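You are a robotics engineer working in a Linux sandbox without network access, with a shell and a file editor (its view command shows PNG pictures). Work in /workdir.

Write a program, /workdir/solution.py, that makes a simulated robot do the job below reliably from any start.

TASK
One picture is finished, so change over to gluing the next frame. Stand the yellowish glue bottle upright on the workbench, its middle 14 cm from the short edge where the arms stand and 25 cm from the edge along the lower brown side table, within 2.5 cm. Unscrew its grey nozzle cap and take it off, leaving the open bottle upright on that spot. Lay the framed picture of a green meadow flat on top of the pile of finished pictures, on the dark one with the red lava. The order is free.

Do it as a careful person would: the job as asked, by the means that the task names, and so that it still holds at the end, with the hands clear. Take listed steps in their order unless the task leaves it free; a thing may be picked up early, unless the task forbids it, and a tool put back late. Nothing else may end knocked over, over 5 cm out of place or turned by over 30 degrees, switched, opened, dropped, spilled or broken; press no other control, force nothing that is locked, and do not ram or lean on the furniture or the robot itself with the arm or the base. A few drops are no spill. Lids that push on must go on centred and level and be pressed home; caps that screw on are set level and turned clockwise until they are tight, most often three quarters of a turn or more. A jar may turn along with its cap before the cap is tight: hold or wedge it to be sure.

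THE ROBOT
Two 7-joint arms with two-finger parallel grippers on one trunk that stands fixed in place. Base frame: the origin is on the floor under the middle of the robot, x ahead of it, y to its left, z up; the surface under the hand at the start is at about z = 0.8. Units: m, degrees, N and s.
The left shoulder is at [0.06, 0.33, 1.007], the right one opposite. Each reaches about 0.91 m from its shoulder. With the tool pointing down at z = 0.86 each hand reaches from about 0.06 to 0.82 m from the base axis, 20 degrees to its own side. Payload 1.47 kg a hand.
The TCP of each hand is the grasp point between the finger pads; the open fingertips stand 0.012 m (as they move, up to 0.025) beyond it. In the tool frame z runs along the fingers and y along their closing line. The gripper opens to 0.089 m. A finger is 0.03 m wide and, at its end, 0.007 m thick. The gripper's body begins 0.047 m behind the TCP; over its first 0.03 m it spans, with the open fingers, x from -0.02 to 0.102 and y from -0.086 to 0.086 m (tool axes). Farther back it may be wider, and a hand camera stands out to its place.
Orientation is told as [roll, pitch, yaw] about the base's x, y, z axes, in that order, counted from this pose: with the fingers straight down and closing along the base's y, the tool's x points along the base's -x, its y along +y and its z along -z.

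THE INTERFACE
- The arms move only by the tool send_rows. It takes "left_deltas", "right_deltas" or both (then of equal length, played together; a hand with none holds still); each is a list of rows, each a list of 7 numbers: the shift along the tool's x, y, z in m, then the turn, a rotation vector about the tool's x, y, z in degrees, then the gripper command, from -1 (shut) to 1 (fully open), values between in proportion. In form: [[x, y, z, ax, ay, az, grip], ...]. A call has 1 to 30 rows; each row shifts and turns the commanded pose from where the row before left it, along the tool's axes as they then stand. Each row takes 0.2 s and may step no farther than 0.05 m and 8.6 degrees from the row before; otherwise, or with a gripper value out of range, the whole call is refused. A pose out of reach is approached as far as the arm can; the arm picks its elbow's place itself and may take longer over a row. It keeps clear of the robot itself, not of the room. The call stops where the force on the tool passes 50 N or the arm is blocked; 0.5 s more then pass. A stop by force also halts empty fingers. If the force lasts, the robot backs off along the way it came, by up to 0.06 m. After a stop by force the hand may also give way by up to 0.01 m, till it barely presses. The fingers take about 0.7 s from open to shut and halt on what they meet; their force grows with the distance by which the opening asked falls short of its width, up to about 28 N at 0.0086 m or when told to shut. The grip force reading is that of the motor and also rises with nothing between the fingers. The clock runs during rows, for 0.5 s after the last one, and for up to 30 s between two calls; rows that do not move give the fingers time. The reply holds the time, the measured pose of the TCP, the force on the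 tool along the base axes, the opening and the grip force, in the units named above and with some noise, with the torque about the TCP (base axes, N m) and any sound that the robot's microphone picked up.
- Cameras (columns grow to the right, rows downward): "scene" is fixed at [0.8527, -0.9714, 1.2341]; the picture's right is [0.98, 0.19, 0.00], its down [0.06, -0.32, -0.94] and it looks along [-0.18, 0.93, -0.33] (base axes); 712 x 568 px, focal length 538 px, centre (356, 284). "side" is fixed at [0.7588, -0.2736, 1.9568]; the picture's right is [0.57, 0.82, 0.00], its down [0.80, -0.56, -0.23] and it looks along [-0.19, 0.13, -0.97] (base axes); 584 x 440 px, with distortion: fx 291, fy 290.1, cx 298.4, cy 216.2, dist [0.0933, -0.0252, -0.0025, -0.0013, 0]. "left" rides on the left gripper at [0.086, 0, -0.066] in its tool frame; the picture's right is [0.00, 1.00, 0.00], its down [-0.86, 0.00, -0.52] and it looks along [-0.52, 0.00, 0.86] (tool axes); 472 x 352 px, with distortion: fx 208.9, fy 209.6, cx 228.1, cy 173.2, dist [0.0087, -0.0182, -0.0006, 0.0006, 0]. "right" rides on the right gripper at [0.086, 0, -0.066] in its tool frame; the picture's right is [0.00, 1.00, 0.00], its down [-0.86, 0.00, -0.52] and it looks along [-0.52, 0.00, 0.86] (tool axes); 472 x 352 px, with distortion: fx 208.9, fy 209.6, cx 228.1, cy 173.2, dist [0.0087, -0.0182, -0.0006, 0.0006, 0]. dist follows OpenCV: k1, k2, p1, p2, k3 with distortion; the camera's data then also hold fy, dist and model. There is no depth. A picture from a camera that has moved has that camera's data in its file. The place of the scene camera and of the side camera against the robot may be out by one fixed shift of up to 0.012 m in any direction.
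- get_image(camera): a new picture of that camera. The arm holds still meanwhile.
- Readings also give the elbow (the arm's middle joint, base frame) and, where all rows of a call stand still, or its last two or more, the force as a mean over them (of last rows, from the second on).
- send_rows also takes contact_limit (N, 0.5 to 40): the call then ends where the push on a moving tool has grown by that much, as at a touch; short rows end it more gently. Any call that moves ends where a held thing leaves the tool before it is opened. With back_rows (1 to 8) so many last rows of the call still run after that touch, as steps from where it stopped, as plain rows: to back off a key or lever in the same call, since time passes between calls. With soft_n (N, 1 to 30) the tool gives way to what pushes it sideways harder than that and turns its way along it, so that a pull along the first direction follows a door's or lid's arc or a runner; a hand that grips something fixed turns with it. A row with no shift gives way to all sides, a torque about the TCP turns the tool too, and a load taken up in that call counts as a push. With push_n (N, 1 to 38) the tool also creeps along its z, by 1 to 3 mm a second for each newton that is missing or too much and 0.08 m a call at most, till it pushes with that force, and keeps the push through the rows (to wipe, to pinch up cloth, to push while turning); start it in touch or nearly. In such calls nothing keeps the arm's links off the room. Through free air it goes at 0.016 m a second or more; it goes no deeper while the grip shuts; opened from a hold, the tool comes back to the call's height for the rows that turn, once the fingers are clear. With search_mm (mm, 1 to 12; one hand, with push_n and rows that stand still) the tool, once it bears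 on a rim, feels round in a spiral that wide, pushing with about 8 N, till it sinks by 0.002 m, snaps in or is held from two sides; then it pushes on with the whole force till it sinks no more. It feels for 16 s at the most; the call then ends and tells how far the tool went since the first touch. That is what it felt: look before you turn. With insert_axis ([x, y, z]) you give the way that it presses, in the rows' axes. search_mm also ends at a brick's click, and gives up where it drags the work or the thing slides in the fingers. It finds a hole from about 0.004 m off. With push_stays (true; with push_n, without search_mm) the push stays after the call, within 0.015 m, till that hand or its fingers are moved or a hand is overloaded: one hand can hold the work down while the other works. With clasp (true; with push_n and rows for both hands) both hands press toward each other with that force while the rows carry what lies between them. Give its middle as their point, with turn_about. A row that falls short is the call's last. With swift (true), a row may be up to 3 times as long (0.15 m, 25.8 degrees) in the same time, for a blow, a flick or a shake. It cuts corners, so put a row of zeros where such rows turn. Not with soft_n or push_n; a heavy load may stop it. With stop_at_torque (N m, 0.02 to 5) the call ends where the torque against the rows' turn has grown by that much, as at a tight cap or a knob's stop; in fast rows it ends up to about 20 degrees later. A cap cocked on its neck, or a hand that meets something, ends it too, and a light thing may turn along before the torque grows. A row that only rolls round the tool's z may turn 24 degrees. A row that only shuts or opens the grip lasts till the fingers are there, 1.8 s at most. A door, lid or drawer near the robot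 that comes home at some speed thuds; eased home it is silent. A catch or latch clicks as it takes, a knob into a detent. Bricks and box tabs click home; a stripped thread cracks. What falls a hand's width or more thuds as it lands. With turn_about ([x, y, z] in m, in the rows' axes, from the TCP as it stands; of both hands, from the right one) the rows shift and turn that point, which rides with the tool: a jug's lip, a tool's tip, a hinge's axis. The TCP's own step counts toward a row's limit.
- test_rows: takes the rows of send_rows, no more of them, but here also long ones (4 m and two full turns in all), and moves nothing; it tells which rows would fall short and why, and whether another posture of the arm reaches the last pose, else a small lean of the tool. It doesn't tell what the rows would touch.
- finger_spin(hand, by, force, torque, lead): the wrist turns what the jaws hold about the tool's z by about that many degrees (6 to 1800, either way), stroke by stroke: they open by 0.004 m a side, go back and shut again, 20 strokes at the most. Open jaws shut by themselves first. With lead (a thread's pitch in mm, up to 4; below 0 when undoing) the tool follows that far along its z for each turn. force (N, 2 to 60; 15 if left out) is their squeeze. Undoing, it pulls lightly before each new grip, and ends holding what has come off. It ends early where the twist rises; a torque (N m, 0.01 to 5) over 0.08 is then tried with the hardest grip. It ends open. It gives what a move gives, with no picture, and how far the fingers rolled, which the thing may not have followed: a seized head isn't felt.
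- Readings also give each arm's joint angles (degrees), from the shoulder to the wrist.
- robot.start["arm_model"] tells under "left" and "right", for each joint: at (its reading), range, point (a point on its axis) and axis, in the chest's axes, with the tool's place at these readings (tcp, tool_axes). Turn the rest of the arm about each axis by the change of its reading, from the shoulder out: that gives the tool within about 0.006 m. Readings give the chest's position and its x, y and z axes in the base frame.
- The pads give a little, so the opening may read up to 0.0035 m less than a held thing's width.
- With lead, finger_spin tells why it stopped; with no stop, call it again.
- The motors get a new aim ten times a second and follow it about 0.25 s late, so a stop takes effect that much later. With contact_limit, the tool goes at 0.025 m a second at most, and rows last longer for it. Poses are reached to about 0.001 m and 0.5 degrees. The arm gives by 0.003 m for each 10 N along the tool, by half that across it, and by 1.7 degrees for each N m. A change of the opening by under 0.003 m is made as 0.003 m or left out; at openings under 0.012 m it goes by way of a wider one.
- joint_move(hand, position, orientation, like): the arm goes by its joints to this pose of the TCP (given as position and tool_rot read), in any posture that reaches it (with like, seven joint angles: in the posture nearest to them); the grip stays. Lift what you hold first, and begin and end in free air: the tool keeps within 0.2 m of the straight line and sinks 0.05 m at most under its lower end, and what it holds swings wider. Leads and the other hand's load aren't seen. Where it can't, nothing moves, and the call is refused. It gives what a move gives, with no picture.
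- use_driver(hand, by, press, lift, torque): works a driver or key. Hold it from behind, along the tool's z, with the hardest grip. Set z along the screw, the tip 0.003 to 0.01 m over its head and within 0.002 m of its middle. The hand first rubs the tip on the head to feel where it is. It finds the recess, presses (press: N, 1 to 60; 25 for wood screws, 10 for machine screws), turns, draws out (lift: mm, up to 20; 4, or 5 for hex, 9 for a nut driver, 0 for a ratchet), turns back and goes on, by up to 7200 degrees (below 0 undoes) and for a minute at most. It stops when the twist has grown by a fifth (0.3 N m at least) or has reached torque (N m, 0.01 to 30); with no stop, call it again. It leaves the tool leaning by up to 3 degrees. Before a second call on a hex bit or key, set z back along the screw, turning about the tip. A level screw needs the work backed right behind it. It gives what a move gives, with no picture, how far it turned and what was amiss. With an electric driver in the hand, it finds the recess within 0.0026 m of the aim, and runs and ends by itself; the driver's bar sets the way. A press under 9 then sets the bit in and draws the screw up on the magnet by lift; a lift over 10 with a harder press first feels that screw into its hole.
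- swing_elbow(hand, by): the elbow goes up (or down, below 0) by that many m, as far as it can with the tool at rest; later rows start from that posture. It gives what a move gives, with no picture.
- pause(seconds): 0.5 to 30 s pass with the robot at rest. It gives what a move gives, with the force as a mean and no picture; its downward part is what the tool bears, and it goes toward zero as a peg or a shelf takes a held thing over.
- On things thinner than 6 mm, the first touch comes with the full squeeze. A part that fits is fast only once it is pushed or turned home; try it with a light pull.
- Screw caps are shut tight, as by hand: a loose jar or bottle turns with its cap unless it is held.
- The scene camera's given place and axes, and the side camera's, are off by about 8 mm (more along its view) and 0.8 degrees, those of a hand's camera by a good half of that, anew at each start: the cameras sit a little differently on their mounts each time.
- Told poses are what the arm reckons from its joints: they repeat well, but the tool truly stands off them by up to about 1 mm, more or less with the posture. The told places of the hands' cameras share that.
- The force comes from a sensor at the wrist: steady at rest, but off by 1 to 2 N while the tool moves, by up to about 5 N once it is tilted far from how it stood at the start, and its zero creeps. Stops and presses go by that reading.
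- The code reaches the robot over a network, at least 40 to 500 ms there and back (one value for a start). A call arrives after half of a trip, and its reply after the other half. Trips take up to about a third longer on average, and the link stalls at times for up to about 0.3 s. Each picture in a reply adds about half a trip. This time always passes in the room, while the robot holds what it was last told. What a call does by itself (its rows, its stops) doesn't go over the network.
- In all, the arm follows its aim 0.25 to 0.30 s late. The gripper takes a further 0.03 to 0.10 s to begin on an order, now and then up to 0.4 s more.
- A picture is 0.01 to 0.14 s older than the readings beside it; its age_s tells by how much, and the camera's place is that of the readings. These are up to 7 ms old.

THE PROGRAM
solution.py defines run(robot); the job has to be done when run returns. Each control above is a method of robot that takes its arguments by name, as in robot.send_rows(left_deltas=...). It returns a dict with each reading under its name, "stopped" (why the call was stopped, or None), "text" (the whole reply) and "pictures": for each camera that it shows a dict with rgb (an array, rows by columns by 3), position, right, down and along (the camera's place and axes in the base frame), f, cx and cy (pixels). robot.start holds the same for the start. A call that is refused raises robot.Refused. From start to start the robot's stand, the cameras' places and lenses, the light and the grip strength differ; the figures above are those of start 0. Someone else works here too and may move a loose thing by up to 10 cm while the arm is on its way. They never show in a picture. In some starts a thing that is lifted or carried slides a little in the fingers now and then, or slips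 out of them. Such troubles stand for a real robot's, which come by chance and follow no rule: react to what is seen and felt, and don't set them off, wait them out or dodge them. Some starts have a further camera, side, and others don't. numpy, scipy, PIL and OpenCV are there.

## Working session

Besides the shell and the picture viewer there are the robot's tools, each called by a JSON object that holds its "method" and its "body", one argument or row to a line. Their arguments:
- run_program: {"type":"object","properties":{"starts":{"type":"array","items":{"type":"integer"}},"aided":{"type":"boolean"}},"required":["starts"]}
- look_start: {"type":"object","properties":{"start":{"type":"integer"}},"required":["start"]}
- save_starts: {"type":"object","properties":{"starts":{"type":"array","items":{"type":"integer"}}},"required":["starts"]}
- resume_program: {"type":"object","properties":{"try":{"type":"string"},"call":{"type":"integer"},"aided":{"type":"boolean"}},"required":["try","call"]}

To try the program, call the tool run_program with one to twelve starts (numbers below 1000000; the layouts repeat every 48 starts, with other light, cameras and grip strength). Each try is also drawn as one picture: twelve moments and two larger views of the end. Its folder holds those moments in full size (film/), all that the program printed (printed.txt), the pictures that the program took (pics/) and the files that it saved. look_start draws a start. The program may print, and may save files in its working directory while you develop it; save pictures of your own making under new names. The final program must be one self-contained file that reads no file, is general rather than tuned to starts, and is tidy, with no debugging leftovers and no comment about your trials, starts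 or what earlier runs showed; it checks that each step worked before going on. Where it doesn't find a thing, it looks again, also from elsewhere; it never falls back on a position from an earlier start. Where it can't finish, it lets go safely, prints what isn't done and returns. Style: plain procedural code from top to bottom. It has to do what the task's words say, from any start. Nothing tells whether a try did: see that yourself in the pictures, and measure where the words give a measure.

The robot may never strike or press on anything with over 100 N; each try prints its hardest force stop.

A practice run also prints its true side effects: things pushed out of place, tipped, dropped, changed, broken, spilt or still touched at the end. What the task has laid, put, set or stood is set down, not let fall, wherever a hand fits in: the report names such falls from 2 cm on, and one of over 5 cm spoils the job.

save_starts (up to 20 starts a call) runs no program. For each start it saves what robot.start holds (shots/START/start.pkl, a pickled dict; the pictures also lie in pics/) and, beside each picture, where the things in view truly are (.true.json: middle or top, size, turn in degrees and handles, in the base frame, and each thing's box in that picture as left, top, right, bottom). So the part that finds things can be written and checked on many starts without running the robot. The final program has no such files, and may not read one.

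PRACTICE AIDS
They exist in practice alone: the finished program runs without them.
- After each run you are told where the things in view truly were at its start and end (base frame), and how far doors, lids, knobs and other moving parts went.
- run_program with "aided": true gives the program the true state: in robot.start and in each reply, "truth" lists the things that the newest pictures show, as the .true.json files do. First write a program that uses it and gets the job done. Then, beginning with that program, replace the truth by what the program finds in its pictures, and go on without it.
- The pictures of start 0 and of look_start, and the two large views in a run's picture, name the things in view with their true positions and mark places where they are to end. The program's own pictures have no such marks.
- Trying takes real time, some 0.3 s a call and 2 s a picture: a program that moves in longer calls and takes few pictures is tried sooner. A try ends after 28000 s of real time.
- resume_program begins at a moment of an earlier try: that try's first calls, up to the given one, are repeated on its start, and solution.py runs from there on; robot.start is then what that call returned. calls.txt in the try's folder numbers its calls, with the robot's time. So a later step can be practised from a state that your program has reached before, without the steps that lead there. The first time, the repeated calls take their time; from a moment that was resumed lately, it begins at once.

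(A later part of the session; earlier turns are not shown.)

{"method": "run_program", "body": {
  "starts": [24,25,26,27,28,29,30,31,32,33,34,35],
  "aided": true
}}

```text
start 24: the program ran to its end; ended at 248 s after 122 calls; force stops 0; side effects: none; picture: runs/020_start24/film.png
truly, at the start (base frame, m): glue bottle middle [0.425, 0.146, 0.834], turned -26.0 degrees; workbench front top [0.44, -0.03, 0.8], turned -90.0 degrees; framed meadow picture middle [0.73, 0.19, 0.877], turned -90.0 degrees; framed volcano picture middle [0.878, -0.202, 0.877], turned -86.0 degrees; nozzle cap middle [0.465, 0.229, 0.834], turned -26.0 degrees; empty picture frame middle [0.388, 0.144, 0.811], turned -92.0 degrees; staple gun middle [0.426, -0.366, 0.811], turned -73.0 degrees; staple gun lever middle [0.382, -0.368, 0.811], turned to -0.0 degrees (shut 0.0, open 26.0); staple magazine middle [0.462, -0.386, 0.811], slid to 0.0003 (shut 0.0, open 0.09); pine test block middle [0.73, 0.19, 0.817], turned -90.0 degrees; board offcut middle [0.493, -0.383, 0.801], turned -90.0 degrees; magazine catch middle [0.456, -0.429, 0.811], turned to -0.0 degrees (shut 0.0, open 28.0)
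truly, at the end (base frame, m): glue bottle middle [0.393, -0.169, 0.866], turned 168.0 degrees; workbench front top [0.44, -0.03, 0.8], turned -90.0 degrees; framed meadow picture middle [0.877, -0.2, 0.899], turned -86.0 degrees; framed volcano picture middle [0.881, -0.202, 0.877], turned -86.0 degrees; magazine catch middle [0.456, -0.429, 0.811], turned to -0.0 degrees (shut 0.0, open 28.0); packing tape roll middle [0.411, -0.538, 0.799], turned -90.0 degrees; staple gun lever middle [0.382, -0.368, 0.811], turned to -0.0 degrees (shut 0.0, open 26.0); staple magazine middle [0.462, -0.386, 0.811], slid to 0.0003 (shut 0.0, open 0.09); staple gun middle [0.426, -0.366, 0.811], turned -73.0 degrees; board offcut middle [0.419, -0.493, 0.776], turned -90.0 degrees; board offcut middle [0.493, -0.383, 0.801], turned -90.0 degrees
truly, parts that move: staple gun lever turns from 0 (shut) to 26 (open) degrees: -0 at the start, -0 to -0 on the way, -0 at the end; staple magazine slides from 0 (shut) to 90 (open) mm: 0.3 at the start, 0.3 to 0.3 on the way, 0.3 at the end; magazine catch turns from 0 (shut) to 28 (open) degrees: -0 at the start, -0 to -0 on the way, -0 at the end
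Done: the meadow picture lies on the pile and the open bottle stands on its spot.

start 25: the program ran to its end; ended at 242 s after 122 calls; force stops 0; side effects: none; picture: runs/020_start25/film.png
truly, at the start (base frame, m): glue bottle middle [0.375, 0.146, 0.834], turned -26.0 degrees; workbench front top [0.39, -0.03, 0.8], turned -90.0 degrees; framed meadow picture middle [0.68, 0.19, 0.877], turned -90.0 degrees; framed volcano picture middle [0.828, -0.201, 0.877], turned -86.0 degrees; nozzle cap middle [0.414, 0.229, 0.834], turned -26.0 degrees; empty picture frame middle [0.337, 0.144, 0.811], turned -92.0 degrees; staple gun middle [0.376, -0.366, 0.811], turned -73.0 degrees; staple gun lever middle [0.332, -0.368, 0.811], turned to -0.0 degrees (shut 0.0, open 26.0); staple magazine middle [0.412, -0.386, 0.811], slid to 0.0003 (shut 0.0, open 0.09); board offcut middle [0.443, -0.383, 0.801], turned -90.0 degrees; magazine catch middle [0.406, -0.429, 0.811], turned to -0.0 degrees (shut 0.0, open 28.0)
truly, at the end (base frame, m): glue bottle middle [0.343, -0.169, 0.866], turned 167.0 degrees; workbench front top [0.39, -0.03, 0.8], turned -90.0 degrees; framed meadow picture middle [0.829, -0.201, 0.899], turned -86.0 degrees; framed volcano picture middle [0.829, -0.201, 0.877], turned -86.0 degrees; magazine catch middle [0.406, -0.429, 0.811], turned to -0.0 degrees (shut 0.0, open 28.0); packing tape roll middle [0.361, -0.538, 0.799], turned -90.0 degrees; staple magazine middle [0.412, -0.386, 0.811], slid to 0.0003 (shut 0.0, open 0.09); staple gun lever middle [0.332, -0.368, 0.811], turned to -0.0 degrees (shut 0.0, open 26.0); staple gun middle [0.376, -0.366, 0.811], turned -73.0 degrees; board offcut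 middle [0.369, -0.493, 0.776], turned -90.0 degrees; staple box middle [0.513, -0.518, 0.789], turned 179.0 degrees
truly, parts that move: staple gun lever turns from 0 (shut) to 26 (open) degrees: -0 at the start, -0 to -0 on the way, -0 at the end; staple magazine slides from 0 (shut) to 90 (open) mm: 0.3 at the start, 0.3 to 0.3 on the way, 0.3 at the end; magazine catch turns from 0 (shut) to 28 (open) degrees: -0 at the start, -0 to -0 on the way, -0 at the end
Done: the meadow picture lies on the pile and the open bottle stands on its spot.

start 26: the program ran to its end; ended at 276 s after 122 calls; force stops 0; side effects: none; picture: runs/020_start26/film.png
truly, at the start (base frame, m): glue bottle middle [0.425, 0.146, 0.834], turned -26.0 degrees; workbench front top [0.44, -0.03, 0.8], turned -90.0 degrees; framed meadow picture middle [0.73, 0.19, 0.877], turned -90.0 degrees; framed volcano picture middle [0.878, -0.201, 0.877], turned -86.0 degrees; nozzle cap middle [0.464, 0.229, 0.834], turned -26.0 degrees; empty picture frame middle [0.387, 0.144, 0.811], turned -92.0 degrees; staple gun middle [0.426, -0.366, 0.811], turned -73.0 degrees; staple gun lever middle [0.382, -0.368, 0.811], turned to -0.0 degrees (shut 0.0, open 26.0)
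truly, at the end (base frame, m): glue bottle middle [0.394, -0.17, 0.866], turned 168.0 degrees; workbench front top [0.44, -0.03, 0.8], turned -90.0 degrees; framed meadow picture middle [0.878, -0.201, 0.899], turned -86.0 degrees; framed volcano picture middle [0.878, -0.202, 0.877], turned -86.0 degrees; magazine catch middle [0.456, -0.429, 0.811], turned to -0.0 degrees (shut 0.0, open 28.0); packing tape roll middle [0.411, -0.538, 0.799], turned -90.0 degrees; staple gun lever middle [0.382, -0.368, 0.811], turned to -0.0 degrees (shut 0.0, open 26.0); staple magazine middle [0.462, -0.386, 0.811], slid to 0.0003 (shut 0.0, open 0.09); staple gun middle [0.426, -0.366, 0.811], turned -73.0 degrees; board offcut middle [0.419, -0.493, 0.776], turned -90.0 degrees; board offcut middle [0.493, -0.383, 0.801], turned -90.0 degrees; moulding chip middle [0.458, -0.525, 0.777], turned -90.0 degrees
truly, parts that move: staple gun lever turns from 0 (shut) to 26 (open) degrees: -0 at the start, -0 to -0 on the way, -0 at the end; staple magazine slides from 0 (shut) to 90 (open) mm: 0.3 at the start, 0.3 to 0.3 on the way, 0.3 at the end; magazine catch turns from 0 (shut) to 28 (open) degrees: -0 at the start, -0 to -0 on the way, -0 at the end
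Done: the meadow picture lies on the pile and the open bottle stands on its spot.

start 27: the program ran to its end; ended at 269 s after 131 calls; force stops 0; side effects: none; picture: runs/020_start27/film.png
truly, at the start (base frame, m): glue bottle middle [0.425, 0.146, 0.834], turned -26.0 degrees; workbench front top [0.44, -0.03, 0.8], turned -90.0 degrees; framed meadow picture middle [0.73, 0.19, 0.877], turned -90.0 degrees; framed volcano picture middle [0.878, -0.202, 0.877], turned -86.0 degrees; nozzle cap middle [0.465, 0.229, 0.834], turned -26.0 degrees; empty picture frame middle [0.388, 0.144, 0.811], turned -92.0 degrees; staple gun middle [0.426, -0.366, 0.811], turned -73.0 degrees; staple gun lever middle [0.382, -0.368, 0.811], turned to -0.0 degrees (shut 0.0, open 26.0); staple magazine middle [0.462, -0.386, 0.811], slid to 0.0003 (shut 0.0, open 0.09)
truly, at the end (base frame, m): glue bottle middle [0.395, -0.171, 0.866], turned 168.0 degrees; workbench front top [0.44, -0.03, 0.8], turned -90.0 degrees; framed meadow picture middle [0.879, -0.201, 0.899], turned -86.0 degrees; framed volcano picture middle [0.879, -0.202, 0.877], turned -86.0 degrees; magazine catch middle [0.456, -0.429, 0.811], turned to -0.0 degrees (shut 0.0, open 28.0); packing tape roll middle [0.411, -0.538, 0.799], turned -90.0 degrees; staple gun lever middle [0.382, -0.368, 0.811], turned to -0.0 degrees (shut 0.0, open 26.0); staple magazine middle [0.462, -0.386, 0.811], slid to 0.0003 (shut 0.0, open 0.09); staple gun middle [0.426, -0.366, 0.811], turned -73.0 degrees; board offcut middle [0.419, -0.493, 0.776], turned -90.0 degrees
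truly, parts that move: staple gun lever turns from 0 (shut) to 26 (open) degrees: -0 at the start, -0 to -0 on the way, -0 at the end; staple magazine slides from 0 (shut) to 90 (open) mm: 0.3 at the start, 0.3 to 0.3 on the way, 0.3 at the end; magazine catch turns from 0 (shut) to 28 (open) degrees: -0 at the start, -0 to -0 on the way, -0 at the end
Done: the meadow picture lies on the pile and the open bottle stands on its spot.

start 28: the program ran to its end; ended at 266 s after 120 calls; force stops 0; side effects: none; picture: runs/020_start28/film.png
truly, at the start (base frame, m): glue bottle middle [0.425, 0.146, 0.834], turned -26.0 degrees; workbench front top [0.44, -0.03, 0.8], turned -90.0 degrees; framed meadow picture middle [0.73, 0.19, 0.877], turned -90.0 degrees; framed volcano picture middle [0.878, -0.202, 0.877], turned -86.0 degrees; nozzle cap middle [0.465, 0.229, 0.834], turned -26.0 degrees; empty picture frame middle [0.388, 0.144, 0.811], turned -92.0 degrees; staple gun middle [0.426, -0.366, 0.811], turned -73.0 degrees; staple gun lever middle [0.382, -0.368, 0.811], turned to -0.0 degrees (shut 0.0, open 26.0); staple magazine middle [0.462, -0.386, 0.811], slid to 0.0003 (shut 0.0, open 0.09); board offcut middle [0.493, -0.383, 0.801], turned -90.0 degrees; magazine catch middle [0.456, -0.429, 0.811], turned to -0.0 degrees (shut 0.0, open 28.0)
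truly, at the end (base frame, m): glue bottle middle [0.393, -0.172, 0.866], turned -162.0 degrees; workbench front top [0.44, -0.03, 0.8], turned -90.0 degrees; framed meadow picture middle [0.878, -0.203, 0.899], turned -86.0 degrees; framed volcano picture middle [0.878, -0.202, 0.877], turned -86.0 degrees; magazine catch middle [0.456, -0.429, 0.811], turned to -0.0 degrees (shut 0.0, open 28.0); packing tape roll middle [0.411, -0.538, 0.799], turned -90.0 degrees; staple gun lever middle [0.382, -0.368, 0.811], turned to -0.0 degrees (shut 0.0, open 26.0); staple magazine middle [0.462, -0.386, 0.811], slid to 0.0003 (shut 0.0, open 0.09); staple gun middle [0.426, -0.366, 0.811], turned -73.0 degrees; board offcut middle [0.419, -0.493, 0.776], turned -90.0 degrees
truly, parts that move: staple gun lever turns from 0 (shut) to 26 (open) degrees: -0 at the start, -0 to -0 on the way, -0 at the end; staple magazine slides from 0 (shut) to 90 (open) mm: 0.3 at the start, 0.3 to 0.3 on the way, 0.3 at the end; magazine catch turns from 0 (shut) to 28 (open) degrees: -0 at the start, -0 to -0 on the way, -0 at the end
Done: the meadow picture lies on the pile and the open bottle stands on its spot.

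start 29: the program ran to its end; ended at 258 s after 131 calls; force stops 0; side effects: none; picture: runs/020_start29/film.png
truly, at the start (base frame, m): glue bottle middle [0.425, 0.146, 0.834], turned -26.0 degrees; workbench front top [0.44, -0.03, 0.8], turned -90.0 degrees; framed meadow picture middle [0.73, 0.19, 0.877], turned -90.0 degrees; framed volcano picture middle [0.878, -0.202, 0.877], turned -86.0 degrees; nozzle cap middle [0.465, 0.229, 0.834], turned -26.0 degrees; empty picture frame middle [0.388, 0.144, 0.811], turned -92.0 degrees; staple gun middle [0.426, -0.366, 0.811], turned -73.0 degrees; staple gun lever middle [0.382, -0.368, 0.811], turned to -0.0 degrees (shut 0.0, open 26.0); staple magazine middle [0.462, -0.386, 0.811], slid to 0.0003 (shut 0.0, open 0.09); board offcut middle [0.493, -0.383, 0.801], turned -90.0 degrees; magazine catch middle [0.456, -0.429, 0.811], turned to -0.0 degrees (shut 0.0, open 28.0); framed night sky picture middle [0.827, -0.194, 0.855], turned -90.0 degrees; framed lagoon picture middle [0.818, -0.198, 0.833], turned -1.0 degrees
truly, at the end (base frame, m): glue bottle middle [0.393, -0.169, 0.866], turned 169.0 degrees; workbench front top [0.44, -0.03, 0.8], turned -90.0 degrees; framed meadow picture middle [0.878, -0.203, 0.899], turned -86.0 degrees; framed volcano picture middle [0.878, -0.202, 0.877], turned -86.0 degrees; magazine catch middle [0.456, -0.429, 0.811], turned to -0.0 degrees (shut 0.0, open 28.0); packing tape roll middle [0.411, -0.538, 0.799], turned -90.0 degrees; staple gun lever middle [0.382, -0.368, 0.811], turned to -0.0 degrees (shut 0.0, open 26.0); staple magazine middle [0.462, -0.386, 0.811], slid to 0.0003 (shut 0.0, open 0.09); staple gun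 middle [0.426, -0.366, 0.811], turned -73.0 degrees; board offcut middle [0.419, -0.493, 0.776], turned -90.0 degrees; board offcut middle [0.493, -0.383, 0.801], turned -90.0 degrees; moulding chip middle [0.458, -0.525, 0.777], turned -90.0 degrees
truly, parts that move: staple gun lever turns from 0 (shut) to 26 (open) degrees: -0 at the start, -0 to -0 on the way, -0 at the end; staple magazine slides from 0 (shut) to 90 (open) mm: 0.3 at the start, 0.3 to 0.3 on the way, 0.3 at the end; magazine catch turns from 0 (shut) to 28 (open) degrees: -0 at the start, -0 to -0 on the way, -0 at the end
Done: the meadow picture lies on the pile and the open bottle stands on its spot.

start 30: the program ran to its end; ended at 293 s after 131 calls; force stops 0; side effects: none; picture: runs/020_start30/film.png
truly, at the start (base frame, m): glue bottle middle [0.425, 0.146, 0.834], turned -26.0 degrees; workbench front top [0.44, -0.03, 0.8], turned -90.0 degrees; framed meadow picture middle [0.73, 0.19, 0.877], turned -90.0 degrees; framed volcano picture middle [0.878, -0.202, 0.877], turned -86.0 degrees; nozzle cap middle [0.465, 0.229, 0.834], turned -26.0 degrees; empty picture frame middle [0.388, 0.144, 0.811], turned -92.0 degrees; staple gun middle [0.426, -0.366, 0.811], turned -73.0 degrees; staple gun lever middle [0.382, -0.368, 0.811], turned to -0.0 degrees (shut 0.0, open 26.0); staple magazine middle [0.462, -0.386, 0.811], slid to 0.0003 (shut 0.0, open 0.09); board offcut middle [0.493, -0.383, 0.801], turned -90.0 degrees; magazine catch middle [0.456, -0.429, 0.811], turned to -0.0 degrees (shut 0.0, open 28.0)
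truly, at the end (base frame, m): glue bottle middle [0.393, -0.169, 0.866], turned 168.0 degrees; workbench front top [0.44, -0.03, 0.8], turned -90.0 degrees; framed meadow picture middle [0.879, -0.202, 0.899], turned -86.0 degrees; framed volcano picture middle [0.88, -0.202, 0.877], turned -86.0 degrees; magazine catch middle [0.456, -0.429, 0.811], turned to -0.0 degrees (shut 0.0, open 28.0); packing tape roll middle [0.411, -0.538, 0.799], turned -90.0 degrees; staple gun lever middle [0.382, -0.368, 0.811], turned to -0.0 degrees (shut 0.0, open 26.0); staple magazine middle [0.462, -0.386, 0.811], slid to 0.0003 (shut 0.0, open 0.09); staple gun middle [0.426, -0.366, 0.811], turned -73.0 degrees; board offcut middle [0.419, -0.493, 0.776], turned -90.0 degrees; staple box middle [0.563, -0.518, 0.789], turned 179.0 degrees
truly, parts that move: staple gun lever turns from 0 (shut) to 26 (open) degrees: -0 at the start, -0 to -0 on the way, -0 at the end; staple magazine slides from 0 (shut) to 90 (open) mm: 0.3 at the start, 0.3 to 0.3 on the way, 0.3 at the end; magazine catch turns from 0 (shut) to 28 (open) degrees: -0 at the start, -0 to -0 on the way, -0 at the end
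Done: the meadow picture lies on the pile and the open bottle stands on its spot.

start 31: the program ran to its end; ended at 284 s after 131 calls; force stops 0; side effects: none; picture: runs/020_start31/film.png
truly, at the start (base frame, m): glue bottle middle [0.425, 0.146, 0.834], turned -26.0 degrees; workbench front top [0.44, -0.03, 0.8], turned -90.0 degrees; framed meadow picture middle [0.73, 0.19, 0.877], turned -90.0 degrees; framed volcano picture middle [0.878, -0.201, 0.877], turned -86.0 degrees; staple gun middle [0.426, -0.366, 0.811], turned -73.0 degrees; nozzle cap middle [0.464, 0.229, 0.834], turned -26.0 degrees; empty picture frame middle [0.387, 0.144, 0.811], turned -92.0 degrees; staple gun lever middle [0.382, -0.368, 0.811], turned to -0.0 degrees (shut 0.0, open 26.0); staple magazine middle [0.462, -0.386, 0.811], slid to 0.0003 (shut 0.0, open 0.09); board offcut middle [0.493, -0.383, 0.801], turned -90.0 degrees; magazine catch middle [0.456, -0.429, 0.811], turned to -0.0 degrees (shut 0.0, open 28.0); framed night sky picture middle [0.827, -0.194, 0.855], turned -90.0 degrees; framed lagoon picture middle [0.818, -0.198, 0.833], turned -1.0 degrees
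truly, at the end (base frame, m): glue bottle middle [0.394, -0.169, 0.866], turned 168.0 degrees; workbench front top [0.44, -0.03, 0.8], turned -90.0 degrees; framed meadow picture middle [0.879, -0.201, 0.899], turned -86.0 degrees; framed volcano picture middle [0.878, -0.202, 0.877], turned -86.0 degrees; magazine catch middle [0.456, -0.429, 0.811], turned to -0.0 degrees (shut 0.0, open 28.0); packing tape roll middle [0.411, -0.538, 0.799], turned -90.0 degrees; staple gun lever middle [0.382, -0.368, 0.811], turned to -0.0 degrees (shut 0.0, open 26.0); staple magazine middle [0.462, -0.386, 0.811], slid to 0.0003 (shut 0.0, open 0.09); staple gun middle [0.426, -0.366, 0.811], turned -73.0 degrees; board offcut middle [0.419, -0.493, 0.776], turned -90.0 degrees; board offcut middle [0.493, -0.383, 0.801], turned -90.0 degrees; moulding chip middle [0.458, -0.525, 0.777], turned -90.0 degrees
truly, parts that move: staple gun lever turns from 0 (shut) to 26 (open) degrees: -0 at the start, -0 to -0 on the way, -0 at the end; staple magazine slides from 0 (shut) to 90 (open) mm: 0.3 at the start, 0.3 to 0.3 on the way, 0.3 at the end; magazine catch turns from 0 (shut) to 28 (open) degrees: -0 at the start, -0 to -0 on the way, -0 at the end
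Done: the meadow picture lies on the pile and the open bottle stands on its spot.

start 32: the program ran to its end; ended at 275 s after 131 calls; force stops 0; side effects: none; picture: runs/020_start32/film.png
truly, at the start (base frame, m): glue bottle middle [0.425, 0.146, 0.834], turned -26.0 degrees; workbench front top [0.44, -0.03, 0.8], turned -90.0 degrees; framed meadow picture middle [0.73, 0.19, 0.877], turned -90.0 degrees; framed volcano picture middle [0.878, -0.202, 0.877], turned -86.0 degrees; staple gun middle [0.426, -0.366, 0.811], turned -73.0 degrees; nozzle cap middle [0.465, 0.229, 0.834], turned -26.0 degrees; staple gun lever middle [0.382, -0.368, 0.811], turned to -0.0 degrees (shut 0.0, open 26.0); staple magazine middle [0.462, -0.386, 0.811], slid to 0.0003 (shut 0.0, open 0.09); empty picture frame middle [0.388, 0.144, 0.811], turned -92.0 degrees; board offcut middle [0.493, -0.383, 0.801], turned -90.0 degrees; magazine catch middle [0.456, -0.429, 0.811], turned to -0.0 degrees (shut 0.0, open 28.0); board offcut middle [0.419, -0.493, 0.776], turned -90.0 degrees; framed night sky picture middle [0.827, -0.194, 0.855], turned -90.0 degrees; framed lagoon picture middle [0.818, -0.198, 0.833], turned -1.0 degrees; packing tape roll middle [0.411, -0.538, 0.799], turned -90.0 degrees
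truly, at the end (base frame, m): glue bottle middle [0.392, -0.168, 0.866], turned 169.0 degrees; workbench front top [0.44, -0.03, 0.8], turned -90.0 degrees; framed meadow picture middle [0.878, -0.2, 0.899], turned -86.0 degrees; framed volcano picture middle [0.879, -0.202, 0.877], turned -86.0 degrees; magazine catch middle [0.456, -0.429, 0.811], turned to -0.0 degrees (shut 0.0, open 28.0); packing tape roll middle [0.411, -0.538, 0.799], turned -90.0 degrees; staple gun lever middle [0.382, -0.368, 0.811], turned to -0.0 degrees (shut 0.0, open 26.0); staple magazine middle [0.462, -0.386, 0.811], slid to 0.0003 (shut 0.0, open 0.09); staple gun middle [0.426, -0.366, 0.811], turned -73.0 degrees; board offcut middle [0.419, -0.493, 0.776], turned -90.0 degrees; board offcut middle [0.493, -0.383, 0.801], turned -90.0 degrees; moulding chip middle [0.458, -0.525, 0.777], turned -90.0 degrees
truly, parts that move: staple gun lever turns from 0 (shut) to 26 (open) degrees: -0 at the start, -0 to -0 on the way, -0 at the end; staple magazine slides from 0 (shut) to 90 (open) mm: 0.3 at the start, 0.3 to 0.3 on the way, 0.3 at the end; magazine catch turns from 0 (shut) to 28 (open) degrees: -0 at the start, -0 to -0 on the way, -0 at the end
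Done: the meadow picture lies on the pile and the open bottle stands on its spot.

start 33: the program ran to its end; ended at 174 s after 79 calls; force stops 0; side effects: none; picture: runs/020_start33/film.png
truly, at the start (base frame, m): glue bottle middle [0.425, 0.146, 0.834], turned -26.0 degrees; workbench front top [0.44, -0.03, 0.8], turned -90.0 degrees; framed meadow picture middle [0.73, 0.19, 0.877], turned -90.0 degrees; framed volcano picture middle [0.878, -0.202, 0.877], turned -86.0 degrees; nozzle cap middle [0.465, 0.229, 0.834], turned -26.0 degrees; empty picture frame middle [0.388, 0.144, 0.811], turned -92.0 degrees; staple gun middle [0.426, -0.366, 0.811], turned -73.0 degrees; pine test block middle [0.73, 0.19, 0.817], turned -90.0 degrees; staple gun lever middle [0.382, -0.368, 0.811], turned to -0.0 degrees (shut 0.0, open 26.0); staple magazine middle [0.462, -0.386, 0.811], slid to 0.0003 (shut 0.0, open 0.09); board offcut middle [0.493, -0.383, 0.801], turned -90.0 degrees; magazine catch middle [0.456, -0.429, 0.811], turned to -0.0 degrees (shut 0.0, open 28.0)
truly, at the end (base frame, m): glue bottle middle [0.392, -0.172, 0.834], turned -111.0 degrees; workbench front top [0.44, -0.03, 0.8], turned -90.0 degrees; framed meadow picture middle [0.877, -0.202, 0.899], turned -86.0 degrees; framed volcano picture middle [0.879, -0.202, 0.877], turned -86.0 degrees; magazine catch middle [0.456, -0.429, 0.811], turned to -0.0 degrees (shut 0.0, open 28.0); packing tape roll middle [0.411, -0.538, 0.799], turned -90.0 degrees; staple gun lever middle [0.382, -0.368, 0.811], turned to -0.0 degrees (shut 0.0, open 26.0); staple magazine middle [0.462, -0.386, 0.811], slid to 0.0003 (shut 0.0, open 0.09); staple gun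 middle [0.426, -0.366, 0.811], turned -73.0 degrees; board offcut middle [0.419, -0.493, 0.776], turned -90.0 degrees; board offcut middle [0.493, -0.383, 0.801], turned -90.0 degrees
truly, parts that move: staple gun lever turns from 0 (shut) to 26 (open) degrees: -0 at the start, -0 to -0 on the way, -0 at the end; staple magazine slides from 0 (shut) to 90 (open) mm: 0.3 at the start, 0.3 to 0.3 on the way, 0.3 at the end; magazine catch turns from 0 (shut) to 28 (open) degrees: -0 at the start, -0 to -0 on the way, -0 at the end
Not done: standing the bottle on its spot and opening it (it found no way there; nothing moved)

start 34: the program ran to its end; ended at 280 s after 131 calls; force stops 0; side effects: none; picture: runs/020_start34/film.png
truly, at the start (base frame, m): glue bottle middle [0.425, 0.146, 0.834], turned -26.0 degrees; workbench front top [0.44, -0.03, 0.8], turned -90.0 degrees; framed meadow picture middle [0.73, 0.19, 0.877], turned -90.0 degrees; framed volcano picture middle [0.878, -0.202, 0.877], turned -86.0 degrees; nozzle cap middle [0.465, 0.229, 0.834], turned -26.0 degrees; empty picture frame middle [0.388, 0.144, 0.811], turned -92.0 degrees; staple gun middle [0.426, -0.366, 0.811], turned -73.0 degrees; staple gun lever middle [0.382, -0.368, 0.811], turned to -0.0 degrees (shut 0.0, open 26.0); staple magazine middle [0.462, -0.386, 0.811], slid to 0.0003 (shut 0.0, open 0.09); magazine catch middle [0.456, -0.429, 0.811], turned to -0.0 degrees (shut 0.0, open 28.0)
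truly, at the end (base frame, m): glue bottle middle [0.394, -0.168, 0.866], turned 167.0 degrees; workbench front top [0.44, -0.03, 0.8], turned -90.0 degrees; framed meadow picture middle [0.878, -0.201, 0.899], turned -86.0 degrees; framed volcano picture middle [0.878, -0.202, 0.877], turned -86.0 degrees; magazine catch middle [0.456, -0.429, 0.811], turned to -0.0 degrees (shut 0.0, open 28.0); packing tape roll middle [0.411, -0.538, 0.799], turned -90.0 degrees; staple gun lever middle [0.382, -0.368, 0.811], turned to -0.0 degrees (shut 0.0, open 26.0); staple magazine middle [0.462, -0.386, 0.811], slid to 0.0003 (shut 0.0, open 0.09); staple gun middle [0.426, -0.366, 0.811], turned -73.0 degrees; board offcut middle [0.419, -0.493, 0.776], turned -90.0 degrees; staple box middle [0.563, -0.518, 0.789], turned 179.0 degrees
truly, parts that move: staple gun lever turns from 0 (shut) to 26 (open) degrees: -0 at the start, -0 to -0 on the way, -0 at the end; staple magazine slides from 0 (shut) to 90 (open) mm: 0.3 at the start, 0.3 to 0.3 on the way, 0.3 at the end; magazine catch turns from 0 (shut) to 28 (open) degrees: -0 at the start, -0 to -0 on the way, -0 at the end
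Done: the meadow picture lies on the pile and the open bottle stands on its spot.

start 35: the program ran to its end; ended at 305 s after 131 calls; force stops 0; side effects: none; picture: runs/020_start35/film.png
truly, at the start (base frame, m): glue bottle middle [0.425, 0.146, 0.834], turned -26.0 degrees; workbench front top [0.44, -0.03, 0.8], turned -90.0 degrees; framed meadow picture middle [0.73, 0.19, 0.877], turned -90.0 degrees; framed volcano picture middle [0.878, -0.202, 0.877], turned -86.0 degrees; nozzle cap middle [0.465, 0.229, 0.834], turned -26.0 degrees; empty picture frame middle [0.388, 0.144, 0.811], turned -92.0 degrees; staple gun middle [0.426, -0.366, 0.811], turned -73.0 degrees; staple gun lever middle [0.382, -0.368, 0.811], turned to -0.0 degrees (shut 0.0, open 26.0); staple magazine middle [0.462, -0.386, 0.811], slid to 0.0003 (shut 0.0, open 0.09)
truly, at the end (base frame, m): glue bottle middle [0.391, -0.167, 0.866], turned 168.0 degrees; workbench front top [0.44, -0.03, 0.8], turned -90.0 degrees; framed meadow picture middle [0.877, -0.199, 0.899], turned -87.0 degrees; framed volcano picture middle [0.879, -0.202, 0.877], turned -86.0 degrees; magazine catch middle [0.456, -0.429, 0.811], turned to -0.0 degrees (shut 0.0, open 28.0); packing tape roll middle [0.411, -0.538, 0.799], turned -90.0 degrees; staple gun lever middle [0.382, -0.368, 0.811], turned to -0.0 degrees (shut 0.0, open 26.0); staple magazine middle [0.462, -0.386, 0.811], slid to 0.0003 (shut 0.0, open 0.09); staple gun middle [0.426, -0.366, 0.811], turned -73.0 degrees; board offcut middle [0.419, -0.493, 0.776], turned -90.0 degrees; board offcut middle [0.493, -0.383, 0.801], turned -90.0 degrees; staple box middle [0.563, -0.518, 0.789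], turned 179.0 degrees
truly, parts that move: staple gun lever turns from 0 (shut) to 26 (open) degrees: -0 at the start, -0 to -0 on the way, -0 at the end; staple magazine slides from 0 (shut) to 90 (open) mm: 0.3 at the start, 0.3 to 0.3 on the way, 0.3 at the end; magazine catch turns from 0 (shut) to 28 (open) degrees: -0 at the start, -0 to -0 on the way, -0 at the end
Done: the meadow picture lies on the pile and the open bottle stands on its spot.
```

```bash
cd /workdir; sed -n '/grasp_lying\|find_spot/,$p' runs/020_start33/log.txt | cut -c1-260 | tail -38; grep -h "find_spot" runs/020_*/log.txt
```

```text
    = find_spot [ 0.3939 -0.1705  0.8   ] 0.0s
57 call image right #17
58 call joint l t133 [0.4, 0.0795, 1.1996] [-0.1, 24.9, -179.9] F [-0.1, -0.7, 1.1] M [0.09, 0.06, 0.04] o 0.0887 0.1 q [42, -22, 3, 108, -17, 77, 46]  
59 call image left #18
    = fit_bottle (array([0.4255, 0.1456, 0.831 ]), 66, np.float64(92.5), [[0.800000011920929, 0.0], [0.7799999713897705, 0.6499999761581421]]) 0.4s
    = fit_bottle (array([0.4306, 0.1519, 0.8616]), 55, np.float64(32.4), [[0.4300000071525574, 0.0], [0.8399999737739563, 0.5799999833106995]]) 0.7s
60 call joint l t136 [0.4508, 0.2025, 1.0122] [0.1, -9.9, -114.2] F [-0.2, 0.6, -0.6] M [-0.08, -0.02, 0.02] o 0.0887 0.0 q [33, -12, -18, 122, 6, 71, 79]  
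61 call image left #19
62 call send_ l t137 [0.4407, 0.1795, 0.9263] [0.0, -9.9, -114.1] F [0.3, 0.2, -0.6] M [-0.03, 0.04, 0.02] o 0.0887 0.1 q [34, -8, -16, 133, 9, 57, 78]  
63 call image left #20
    = fit_bottle (array([0.4247, 0.1464, 0.8373]), 65, np.float64(91.0), [[0.9300000071525574, 0.8600000143051147], [0.9399999976158142, 0.8799999952316284]]) 0.4s
    = fit_bottle None 0.4s
64 call send_ l t140 [0.4318, 0.16, 0.8977] [0.0, -10.0, -115.9] F [0.3, 0.3, -0.1] M [-0.04, 0.04, 0.0] o 0.0887 0.2 q [35, -6, -15, 136, 11, 52, 78]  
65 call send_ l t143 [0.4257, 0.1505, 0.8379] [0.0, -10.0, -115.8] F [0.2, 0.4, -0.3] M [-0.06, 0.03, 0.01] o 0.0887 0.0 q [36, 1, -13, 140, 16, 41, 74]  
66 call send_ l t145 [0.4265, 0.151, 0.8381] [0.0, -10.0, -115.8] F [-0.1, 0.3, -0.4] M [-0.04, 0.02, 0.01] o 0.0673 27.8 q [36, 1, -13, 140, 16, 41, 74]  
        > glue bottle ([0.424, 0.146, 0.834], -26.0, 90)
        > nozzle cap ([0.464, 0.229, 0.834], -26.0, 90)
67 call send_ l t146 [0.4265, 0.1507, 0.878] [-0.1, -9.9, -115.8] F [-0.1, 0.4, -2.6] M [-0.07, -0.01, 0.01] o 0.0673 28.1 q [35, -4, -13, 137, 12, 48, 78]  
        > glue bottle ([0.424, 0.146, 0.87], -35.0, 89)
        > nozzle cap ([0.464, 0.229, 0.872], -35.0, 89)
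68 call send_ l t151 [0.3957, -0.17, 0.8816] [0.1, -10.0, 160.3] F [-0.3, 0.2, -2.3] M [-0.01, -0.04, 0.01] o 0.0673 28.2 q [51, 37, 4, 78, 4, 73, 34]  
        > glue bottle ([0.391, -0.168, 0.874], -118.0, 89)
        > nozzle cap ([0.478, -0.199, 0.876], -118.0, 89)
69 call send_ l t153 [0.3962, -0.1721, 0.8941] [0.8, 12.0, 160.1] F [-0.1, 0.6, 9.5] M [0.12, 0.05, 0.02] o 0.0 21.6 q [59, 23, -1, 102, -9, 45, 44] STOP stopped in row 7 (left hand): the held thing left the tool; the comman 
        > glue bottle ([0.392, -0.172, 0.834], -111.0, 90)
        > nozzle cap ([0.478, -0.204, 0.834], -111.0, 90)
70 call send_ l t155 [0.3955, -0.1731, 0.8929] [0.3, 11.5, 159.9] F [-0.1, -0.4, 0.2] M [0.05, 0.0, 0.01] o 0.022 0.1 q [59, 23, -1, 101, -9, 46, 44]  
71 call send_ l t157 [0.3804, -0.1655, 0.9541] [0.3, 11.6, 159.9] F [0.0, -0.2, -0.1] M [0.03, 0.0, 0.01] o 0.022 0.0 q [59, 17, 0, 100, -9, 54, 44]  
72 call send_ l t159 [0.3817, -0.1653, 1.0699] [0.3, 11.5, 159.9] F [-0.4, -0.5, -0.3] M [0.07, -0.05, 0.03] o 0.022 0.0 q [59, 15, 1, 84, -8, 72, 42]  
73 call joint l t163 [0.5496, 0.4601, 1.2399] [-0.1, 54.1, 124.9] F [-0.1, 0.6, 0.1] M [-0.03, 0.0, -0.05] o 0.022 0.0 q [-10, 2, -29, 87, 55, 94, -91]  
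74 call send_ l t164 [0.5499, 0.4598, 1.2396] [0.0, 54.0, 125.0] F [-0.1, 0.7, 0.1] M [-0.03, -0.01, -0.05] o 0.0887 0.1 q [-10, 2, -29, 87, 55, 94, -91]  
75 call image right #21
76 call joint l t168 [0.3998, 0.0796, 1.2001] [0.1, 25.0, 179.9] F [-0.3, -0.9, 1.0] M [0.11, 0.02, 0.05] o 0.0887 0.0 q [42, -23, 3, 108, -16, 77, 46]  
77 call image left #22
    = fit_bottle (array([ 0.3908, -0.1725,  0.8282]), -20, np.float64(85.5), [[0.5299999713897705, 0.5799999833106995], [0.8799999952316284, 0.6000000238418579]]) 0.3s
    = fit_bottle None 0.3s
REFUSED joint_move call {'hand': 'left', 'position': [0.44946362033983167, -0.1941452567931711, 1.0101096765718183], 'orientation': [0.0, -9.99999999999999, 159.75231691157597], 'like': [35.0, -10.0, -15.0, 105.0, -10.0, 60.0, 4.752316911575974]} it found no w
78 call joint l t174 [0.5501, 0.46, 1.24] [0.1, 53.9, 124.9] F [-0.2, 0.7, 0.0] M [-0.05, -0.03, -0.05] o 0.0887 0.2 q [-14, 2, -25, 86, 55, 95, -91]  
    = find_spot [ 0.394  -0.1695  0.8   ] 0.1s
    = find_spot [ 0.3456 -0.1695  0.8   ] 0.1s
    = find_spot [ 0.395 -0.17   0.8  ] 0.0s
    = find_spot [ 0.3928 -0.1687  0.8   ] 0.1s
    = find_spot [ 0.3938 -0.1695  0.8   ] 0.1s
    = find_spot [ 0.394  -0.1695  0.8   ] 0.1s
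    = find_spot [ 0.3955 -0.169   0.8   ] 0.0s
    = find_spot [ 0.3948 -0.1695  0.8   ] 0.1s
    = find_spot [ 0.3934 -0.1689  0.8   ] 0.0s
    = find_spot [ 0.3939 -0.1705  0.8   ] 0.0s
    = find_spot [ 0.396 -0.169  0.8  ] 0.1s
    = find_spot [ 0.3948 -0.1695  0.8   ] 0.0s
```

```bash
cd /workdir; grep -n "glue bottle\|fit_bottle" runs/020_start28/log.txt | cut -c1-200 | head -40; sed -n '/find_spot/,$p' runs/020_start28/log.txt | grep -v ">" | sed -n '1,30p' | cut -c1-200
```

```text
1:        > glue bottle ([0.425, 0.146, 0.834], -26.0, 90)
40:        > glue bottle ([0.419, 0.083, 0.834], -25.0, 90)
83:    = fit_bottle (array([0.4211, 0.0825, 0.8303]), 66, np.float64(95.8), [[0.8600000143051147, 0.0], [0.7900000214576721, 0.699999988079071]]) 0.3s
84:    = fit_bottle (array([0.4271, 0.0935, 0.8619]), 62, np.float64(38.9), [[0.4099999964237213, 0.0], [0.8500000238418579, 0.6700000166893005]]) 0.6s
89:    = fit_bottle (array([0.4188, 0.0815, 0.8359]), 65, np.float64(89.2), [[0.9200000166893005, 0.8700000047683716], [0.9599999785423279, 0.8999999761581421]]) 0.4s
90:    = fit_bottle None 0.8s
94:        > glue bottle ([0.42, 0.082, 0.834], -25.0, 90)
97:        > glue bottle ([0.42, 0.084, 0.874], -25.0, 90)
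100:        > glue bottle ([0.392, -0.171, 0.877], -111.0, 90)
103:        > glue bottle ([0.396, -0.171, 0.886], -154.0, 45)
106:        > glue bottle ([0.398, -0.174, 0.889], -163.0, 0)
114:    = fit_bottle (array([ 0.3989, -0.1725,  0.8637]), -117, np.float64(1.6), [[0.7799999713897705, 0.75], [0.7400000095367432, 0.7599999904632568], [0.6800000071525574, 0.6700000166893005]]) 0.8s
116:        > glue bottle ([0.393, -0.171, 0.889], -163.0, 0)
119:        > glue bottle ([0.393, -0.172, 0.866], -163.0, 0)
132:    = fit_bottle (array([ 0.395 , -0.1706,  0.8394]), -146, np.float64(1.8), [[0.7200000286102295, 0.75], [0.7300000190734863, 0.699999988079071], [0.6299999952316284, 0.6000000238418579]]) 0.5s
140:        > glue bottle ([0.392, -0.173, 0.866], -162.0, 0)
143:        > glue bottle ([0.394, -0.171, 0.866], -162.0, 0)
146:        > glue bottle ([0.393, -0.172, 0.866], -162.0, 0)
    = find_spot [ 0.3938 -0.1695  0.8   ] 0.1s
57 call image right #17
58 call joint l t122 [0.3998, 0.08, 1.2003] [-0.1, 25.0, 179.8] F [0.0, -0.1, 0.0] M [0.01, 0.0, 0.01] o 0.0889 0.0 q [42, -23, 3, 108, -16, 77, 46]  
59 call image left #18
    = fit_bottle (array([0.4211, 0.0825, 0.8303]), 66, np.float64(95.8), [[0.8600000143051147, 0.0], [0.7900000214576721, 0.699999988079071]]) 0.3s
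    = fit_bottle (array([0.4271, 0.0935, 0.8619]), 62, np.float64(38.9), [[0.4099999964237213, 0.0], [0.8500000238418579, 0.6700000166893005]]) 0.6s
60 call joint l t126 [0.4458, 0.1402, 1.0114] [0.0, -10.0, -113.4] F [0.1, 0.0, 0.2] M [-0.01, 0.0, 0.01] o 0.0889 0.1 q [41, -9, -19, 120, 8, 70, 87]  
61 call image left #19
62 call send_ l t127 [0.4359, 0.1158, 0.9258] [0.0, -10.0, -113.6] F [0.3, 0.1, 0.0] M [-0.02, 0.04, 0.01] o 0.0889 0.0 q [42, -5, -16, 130, 11, 55, 86]  
63 call image left #20
    = fit_bottle (array([0.4188, 0.0815, 0.8359]), 65, np.float64(89.2), [[0.9200000166893005, 0.8700000047683716], [0.9599999785423279, 0.8999999761581421]]) 0.4s
    = fit_bottle None 0.8s
64 call send_ l t129 [0.4254, 0.0956, 0.8973] [-0.1, -9.9, -114.6] F [-0.1, -0.1, 0.0] M [0.0, -0.01, 0.02] o 0.0889 0.1 q [43, -2, -15, 132, 12, 50, 86]  
65 call send_ l t132 [0.4205, 0.0857, 0.838] [-0.1, -10.0, -114.6] F [0.0, 0.3, 0.1] M [-0.05, 0.0, 0.02] o 0.0889 0.1 q [44, 5, -13, 135, 17, 40, 83]  
66 call send_ l t134 [0.4207, 0.0857, 0.8383] [0.0, -9.9, -114.6] F [0.1, 0.2, 0.2] M [-0.02, 0.0, 0.01] o 0.0671 27.4 q [44, 5, -13, 135, 17, 40, 83]  
67 call send_ l t136 [0.4209, 0.087, 0.8779] [-0.1, -9.9, -114.6] F [-0.3, 0.0, -1.7] M [0.0, -0.04, 0.01] o 0.0671 28.0 q [43, 0, -13, 133, 14, 47, 86]  
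68 call send_ l t139 [0.3944, -0.1708, 0.8809] [0.3, -9.8, 159.9] F [0.4, -0.1, -1.6] M [0.0, 0.04, 0.01] o 0.0671 27.8 q [53, 37, 1, 78, 5, 73, 32]  
69 call send_ l t142 [0.3943, -0.1688, 0.8901] [0.0, 35.0, 160.1] F [0.5, -0.4, -2.2] M [0.03, 0.02, 0.03] o 0.0671 27.8 q [77, 18, -19, 118, -44, 24, 79]  
70 call send_ l t146 [0.3932, -0.1703, 0.8899] [0.2, 79.8, 160.3] F [0.5, -0.7, -1.8] M [0.0, 0.01, 0.08] o 0.0671 27.8 q [106, 30, -37, 124, -113, 49, 159]  
71 call joint r t148 [0.3925, -0.1701, 1.1094] [0.0, -0.1, -110.0] F [-0.3, 0.0, 0.2] M [0.01, -0.05, 0.01] o 0.0889 0.0 q [28, -20, -2, 114, -1, 87, -44]  
72 call image right #21
73 call send_ r t150 [0.393, -0.1704, 1.1101] [-0.1, 0.0, 160.0] F [-0.4, 0.2, -0.1] M [-0.02, -0.05, 0.0] o 0.0889 0.0 q [13, -21, 10, 114, 4, 87, 42]  
74 call image right #22
75 call send_ r t152 [0.3932, -0.1707, 1.11] [-0.1, -0.1, 70.0] F [-0.3, 0.1, 0.1] M [-0.01, -0.05, 0.01] o 0.0889 0.0 q [-2, -22, 22, 114, 8, 87, 127]  
76 call image right #23
    = fit_bottle (array([ 0.3989, -0.1725,  0.8637]), -117, np.float64(1.6), [[0.7799999713897705, 0.75], [0.7400000095367432, 0.7599999904632568], [0.6800000071525574, 0.6700000166893005]]) 0.8s
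77 call send_ l t154 [0.3881, -0.1675, 0.8894] [0.0, 80.2, 160.2] F [0.6, -0.5, -1.5] M [0.02, 0.05, 0.04] o 0.0671 27.4 q [106, 29, -37, 125, -113, 50, 159]  
78 call send_ l t157 [0.3884, -0.1678, 0.8666] [0.3, 80.1, 160.5] F [0.5, -0.7, 0.5] M [0.02, 0.13, 0.08] o 0.0671 27.2 q [105, 33, -35, 124, -113, 50, 162] STOP stopped in row 15 (left hand): the for
79 call send_ l t158 [0.3876, -0.1664, 0.8667] [0.3, 80.1, 160.5] F [0.9, -0.8, 0.3] M [0.03, 0.06, 0.08] o 0.0885 0.1 q [105, 32, -35, 124, -113, 51, 162]  
80 call send_ l t159 [0.3882, -0.1681, 0.8656] [0.3, 80.1, 160.5] F [0.6, -0.7, 0.2] M [0.01, 0.04, 0.08] o 0.0885 0.0 q [105, 33, -35, 124, -113, 51, 162]  
```

```bash
cd /workdir; cat dev/kin.py; cat dev/data.py | head -40; cat dev/common.py
```

```text
import numpy as np
from scipy.spatial.transform import Rotation as Rot
from scipy.optimize import least_squares
import sys; sys.path.insert(0,'/workdir/dev')
from common import load
D=load(0); M=D['arm_model']; CH=np.array([0,0,1.007])
R0=np.diag([-1.,1,-1])
def rod(a,t):
    K=np.array([[0,-a[2],a[1]],[a[2],0,-a[0]],[-a[1],a[0],0]])
    return np.eye(3)+np.sin(t)*K+(1-np.cos(t))*K@K
def fk(h,q):
    m=M[h]; R=np.eye(3); t=np.zeros(3); pts=[]
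    for i in range(7):
        a=np.array(m['axis'][i]); a=a/np.linalg.norm(a); p=np.array(m['point'][i])
        pts.append(R@p+t+CH)
        Q=rod(a,np.radians(q[i]-m['at'][i]))
        t=t+R@(p-Q@p); R=R@Q
    return R@np.array(m['tcp'])+t+CH, R@np.array(m['tool_axes']).T, np.array(pts)
def ik(h,p,R,q0,w=1e-5):
    lo,hi=np.array(M[h]['range']).T
    def f(q):
        a,B,_=fk(h,q)
        return np.r_[a-p,0.2*Rot.from_matrix(B@R.T).as_rotvec(),w*(q-q0)]
    s=least_squares(f,np.clip(q0,lo+3,hi-3),bounds=(lo+2,hi-2))
    return s.x,np.linalg.norm(s.fun[:6])
def iks(h,p,R,n=12,seed=0):
    rng=np.random.default_rng(seed); out=[]
    for k in range(n):
        q0=np.array(M[h]['at'],float)
        if k: q0+=rng.normal(size=7)*[30,20,30,20,90,50,0]; q0[6]=rng.uniform(-170,170)
        q,e=ik(h,np.array(p),R,q0)
        out.append((e,q))
    return out
def tool(heading,pitch,xdir):
    """z along heading, pitched down; x nearest to xdir"""
    h,p=np.radians([heading,pitch]); z=np.array([np.cos(h)*np.cos(p),np.sin(h)*np.cos(p),-np.sin(p)])
    if xdir=='L': x=np.array([-np.sin(h),np.cos(h),0])
    elif xdir=='R': x=-np.array([-np.sin(h),np.cos(h),0])
    elif xdir=='U': x=np.array([np.cos(h)*np.sin(p),np.sin(h)*np.sin(p),np.cos(p)])
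    elif xdir=='D': x=-np.array([np.cos(h)*np.sin(p),np.sin(h)*np.sin(p),np.cos(p)])
    return np.stack([x,np.cross(z,x),z],1)
np.set_printoptions(precision=3,suppress=True,linewidth=200)
def show(h,p,R,n=8):
    for e,q in iks(h,p,R,n):
        pts=fk(h,q)[2]; print('  %.4f'%e,q.round(0),'elbow',pts[3],'wrist',pts[5])
if __name__=='__main__':
    for s in (3,7):
        d=load(s)
        for h in('left','right'): print(fk(h,d[h+'_joint angles'])[0],d[h+'_position'])
    for hd in (0,20):
      for pt in (0,20):
        print('meadow right',hd,pt); show('right',[0.665,0.19,0.877],tool(hd,pt,'R'),5)
    for hd in (4,24):
      for pt in (0,20):
        print('volc right',hd,pt); show('right',[0.79,-0.21,0.899],tool(hd,pt,'R'),5)
import pickle,glob,numpy as np,cv2
from common import *
def surveys():
    return {int(f.split('start')[1].split('/')[0]):pickle.load(open(f,'rb')) for f in sorted(glob.glob('/workdir/runs/008_start*/survey.pkl'))}
def ortho(c,cen,half,res=0.001):
    xs=np.arange(-half[0],half[0],res); ys=np.arange(-half[1],half[1],res)
    P=np.stack(np.meshgrid(cen[0]-xs,cen[1]-ys,[cen[2]],indexing='ij'),-1).reshape(-1,3)
    uv=proj(c,P).reshape(len(xs),len(ys),2).astype(np.float32)
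    return cv2.remap(c['rgb'],uv[...,0],uv[...,1],cv2.INTER_CUBIC)
def sheet(ims,cols,out):
    h=max(i.shape[0] for i in ims); w=max(i.shape[1] for i in ims); rows=(len(ims)+cols-1)//cols
    M=np.zeros((rows*h,cols*w,3),np.uint8)
    for k,i in enumerate(ims): M[k//cols*h:k//cols*h+i.shape[0],k%cols*w:k%cols*w+i.shape[1]]=i if i.ndim==3 else i[...,None]
    cv2.imwrite(out,M[...,::-1])
import pickle,json,glob,numpy as np,cv2
def load(s): return pickle.load(open(f'/workdir/shots/{s}/start.pkl','rb'))
def truth(s):
    th={}
    for f in glob.glob(f'/workdir/shots/{s}/pics/*.true.json'):
        for t in json.load(open(f))['things']: th[t['name']]=t
    return th
def proj(c,P):
    P=np.atleast_2d(P)-c['position']
    x=P@c['right']/(P@c['along']); y=P@c['down']/(P@c['along'])
    if 'dist' in c:
        k1,k2,p1,p2,k3=c['dist']; r2=x*x+y*y; g=1+k1*r2+k2*r2*r2+k3*r2**3
        x,y=x*g+2*p1*x*y+p2*(r2+2*x*x), y*g+p1*(r2+2*y*y)+2*p2*x*y
    return np.stack([c['f']*x+c['cx'],c.get('fy',c['f'])*y+c['cy']],-1)
```

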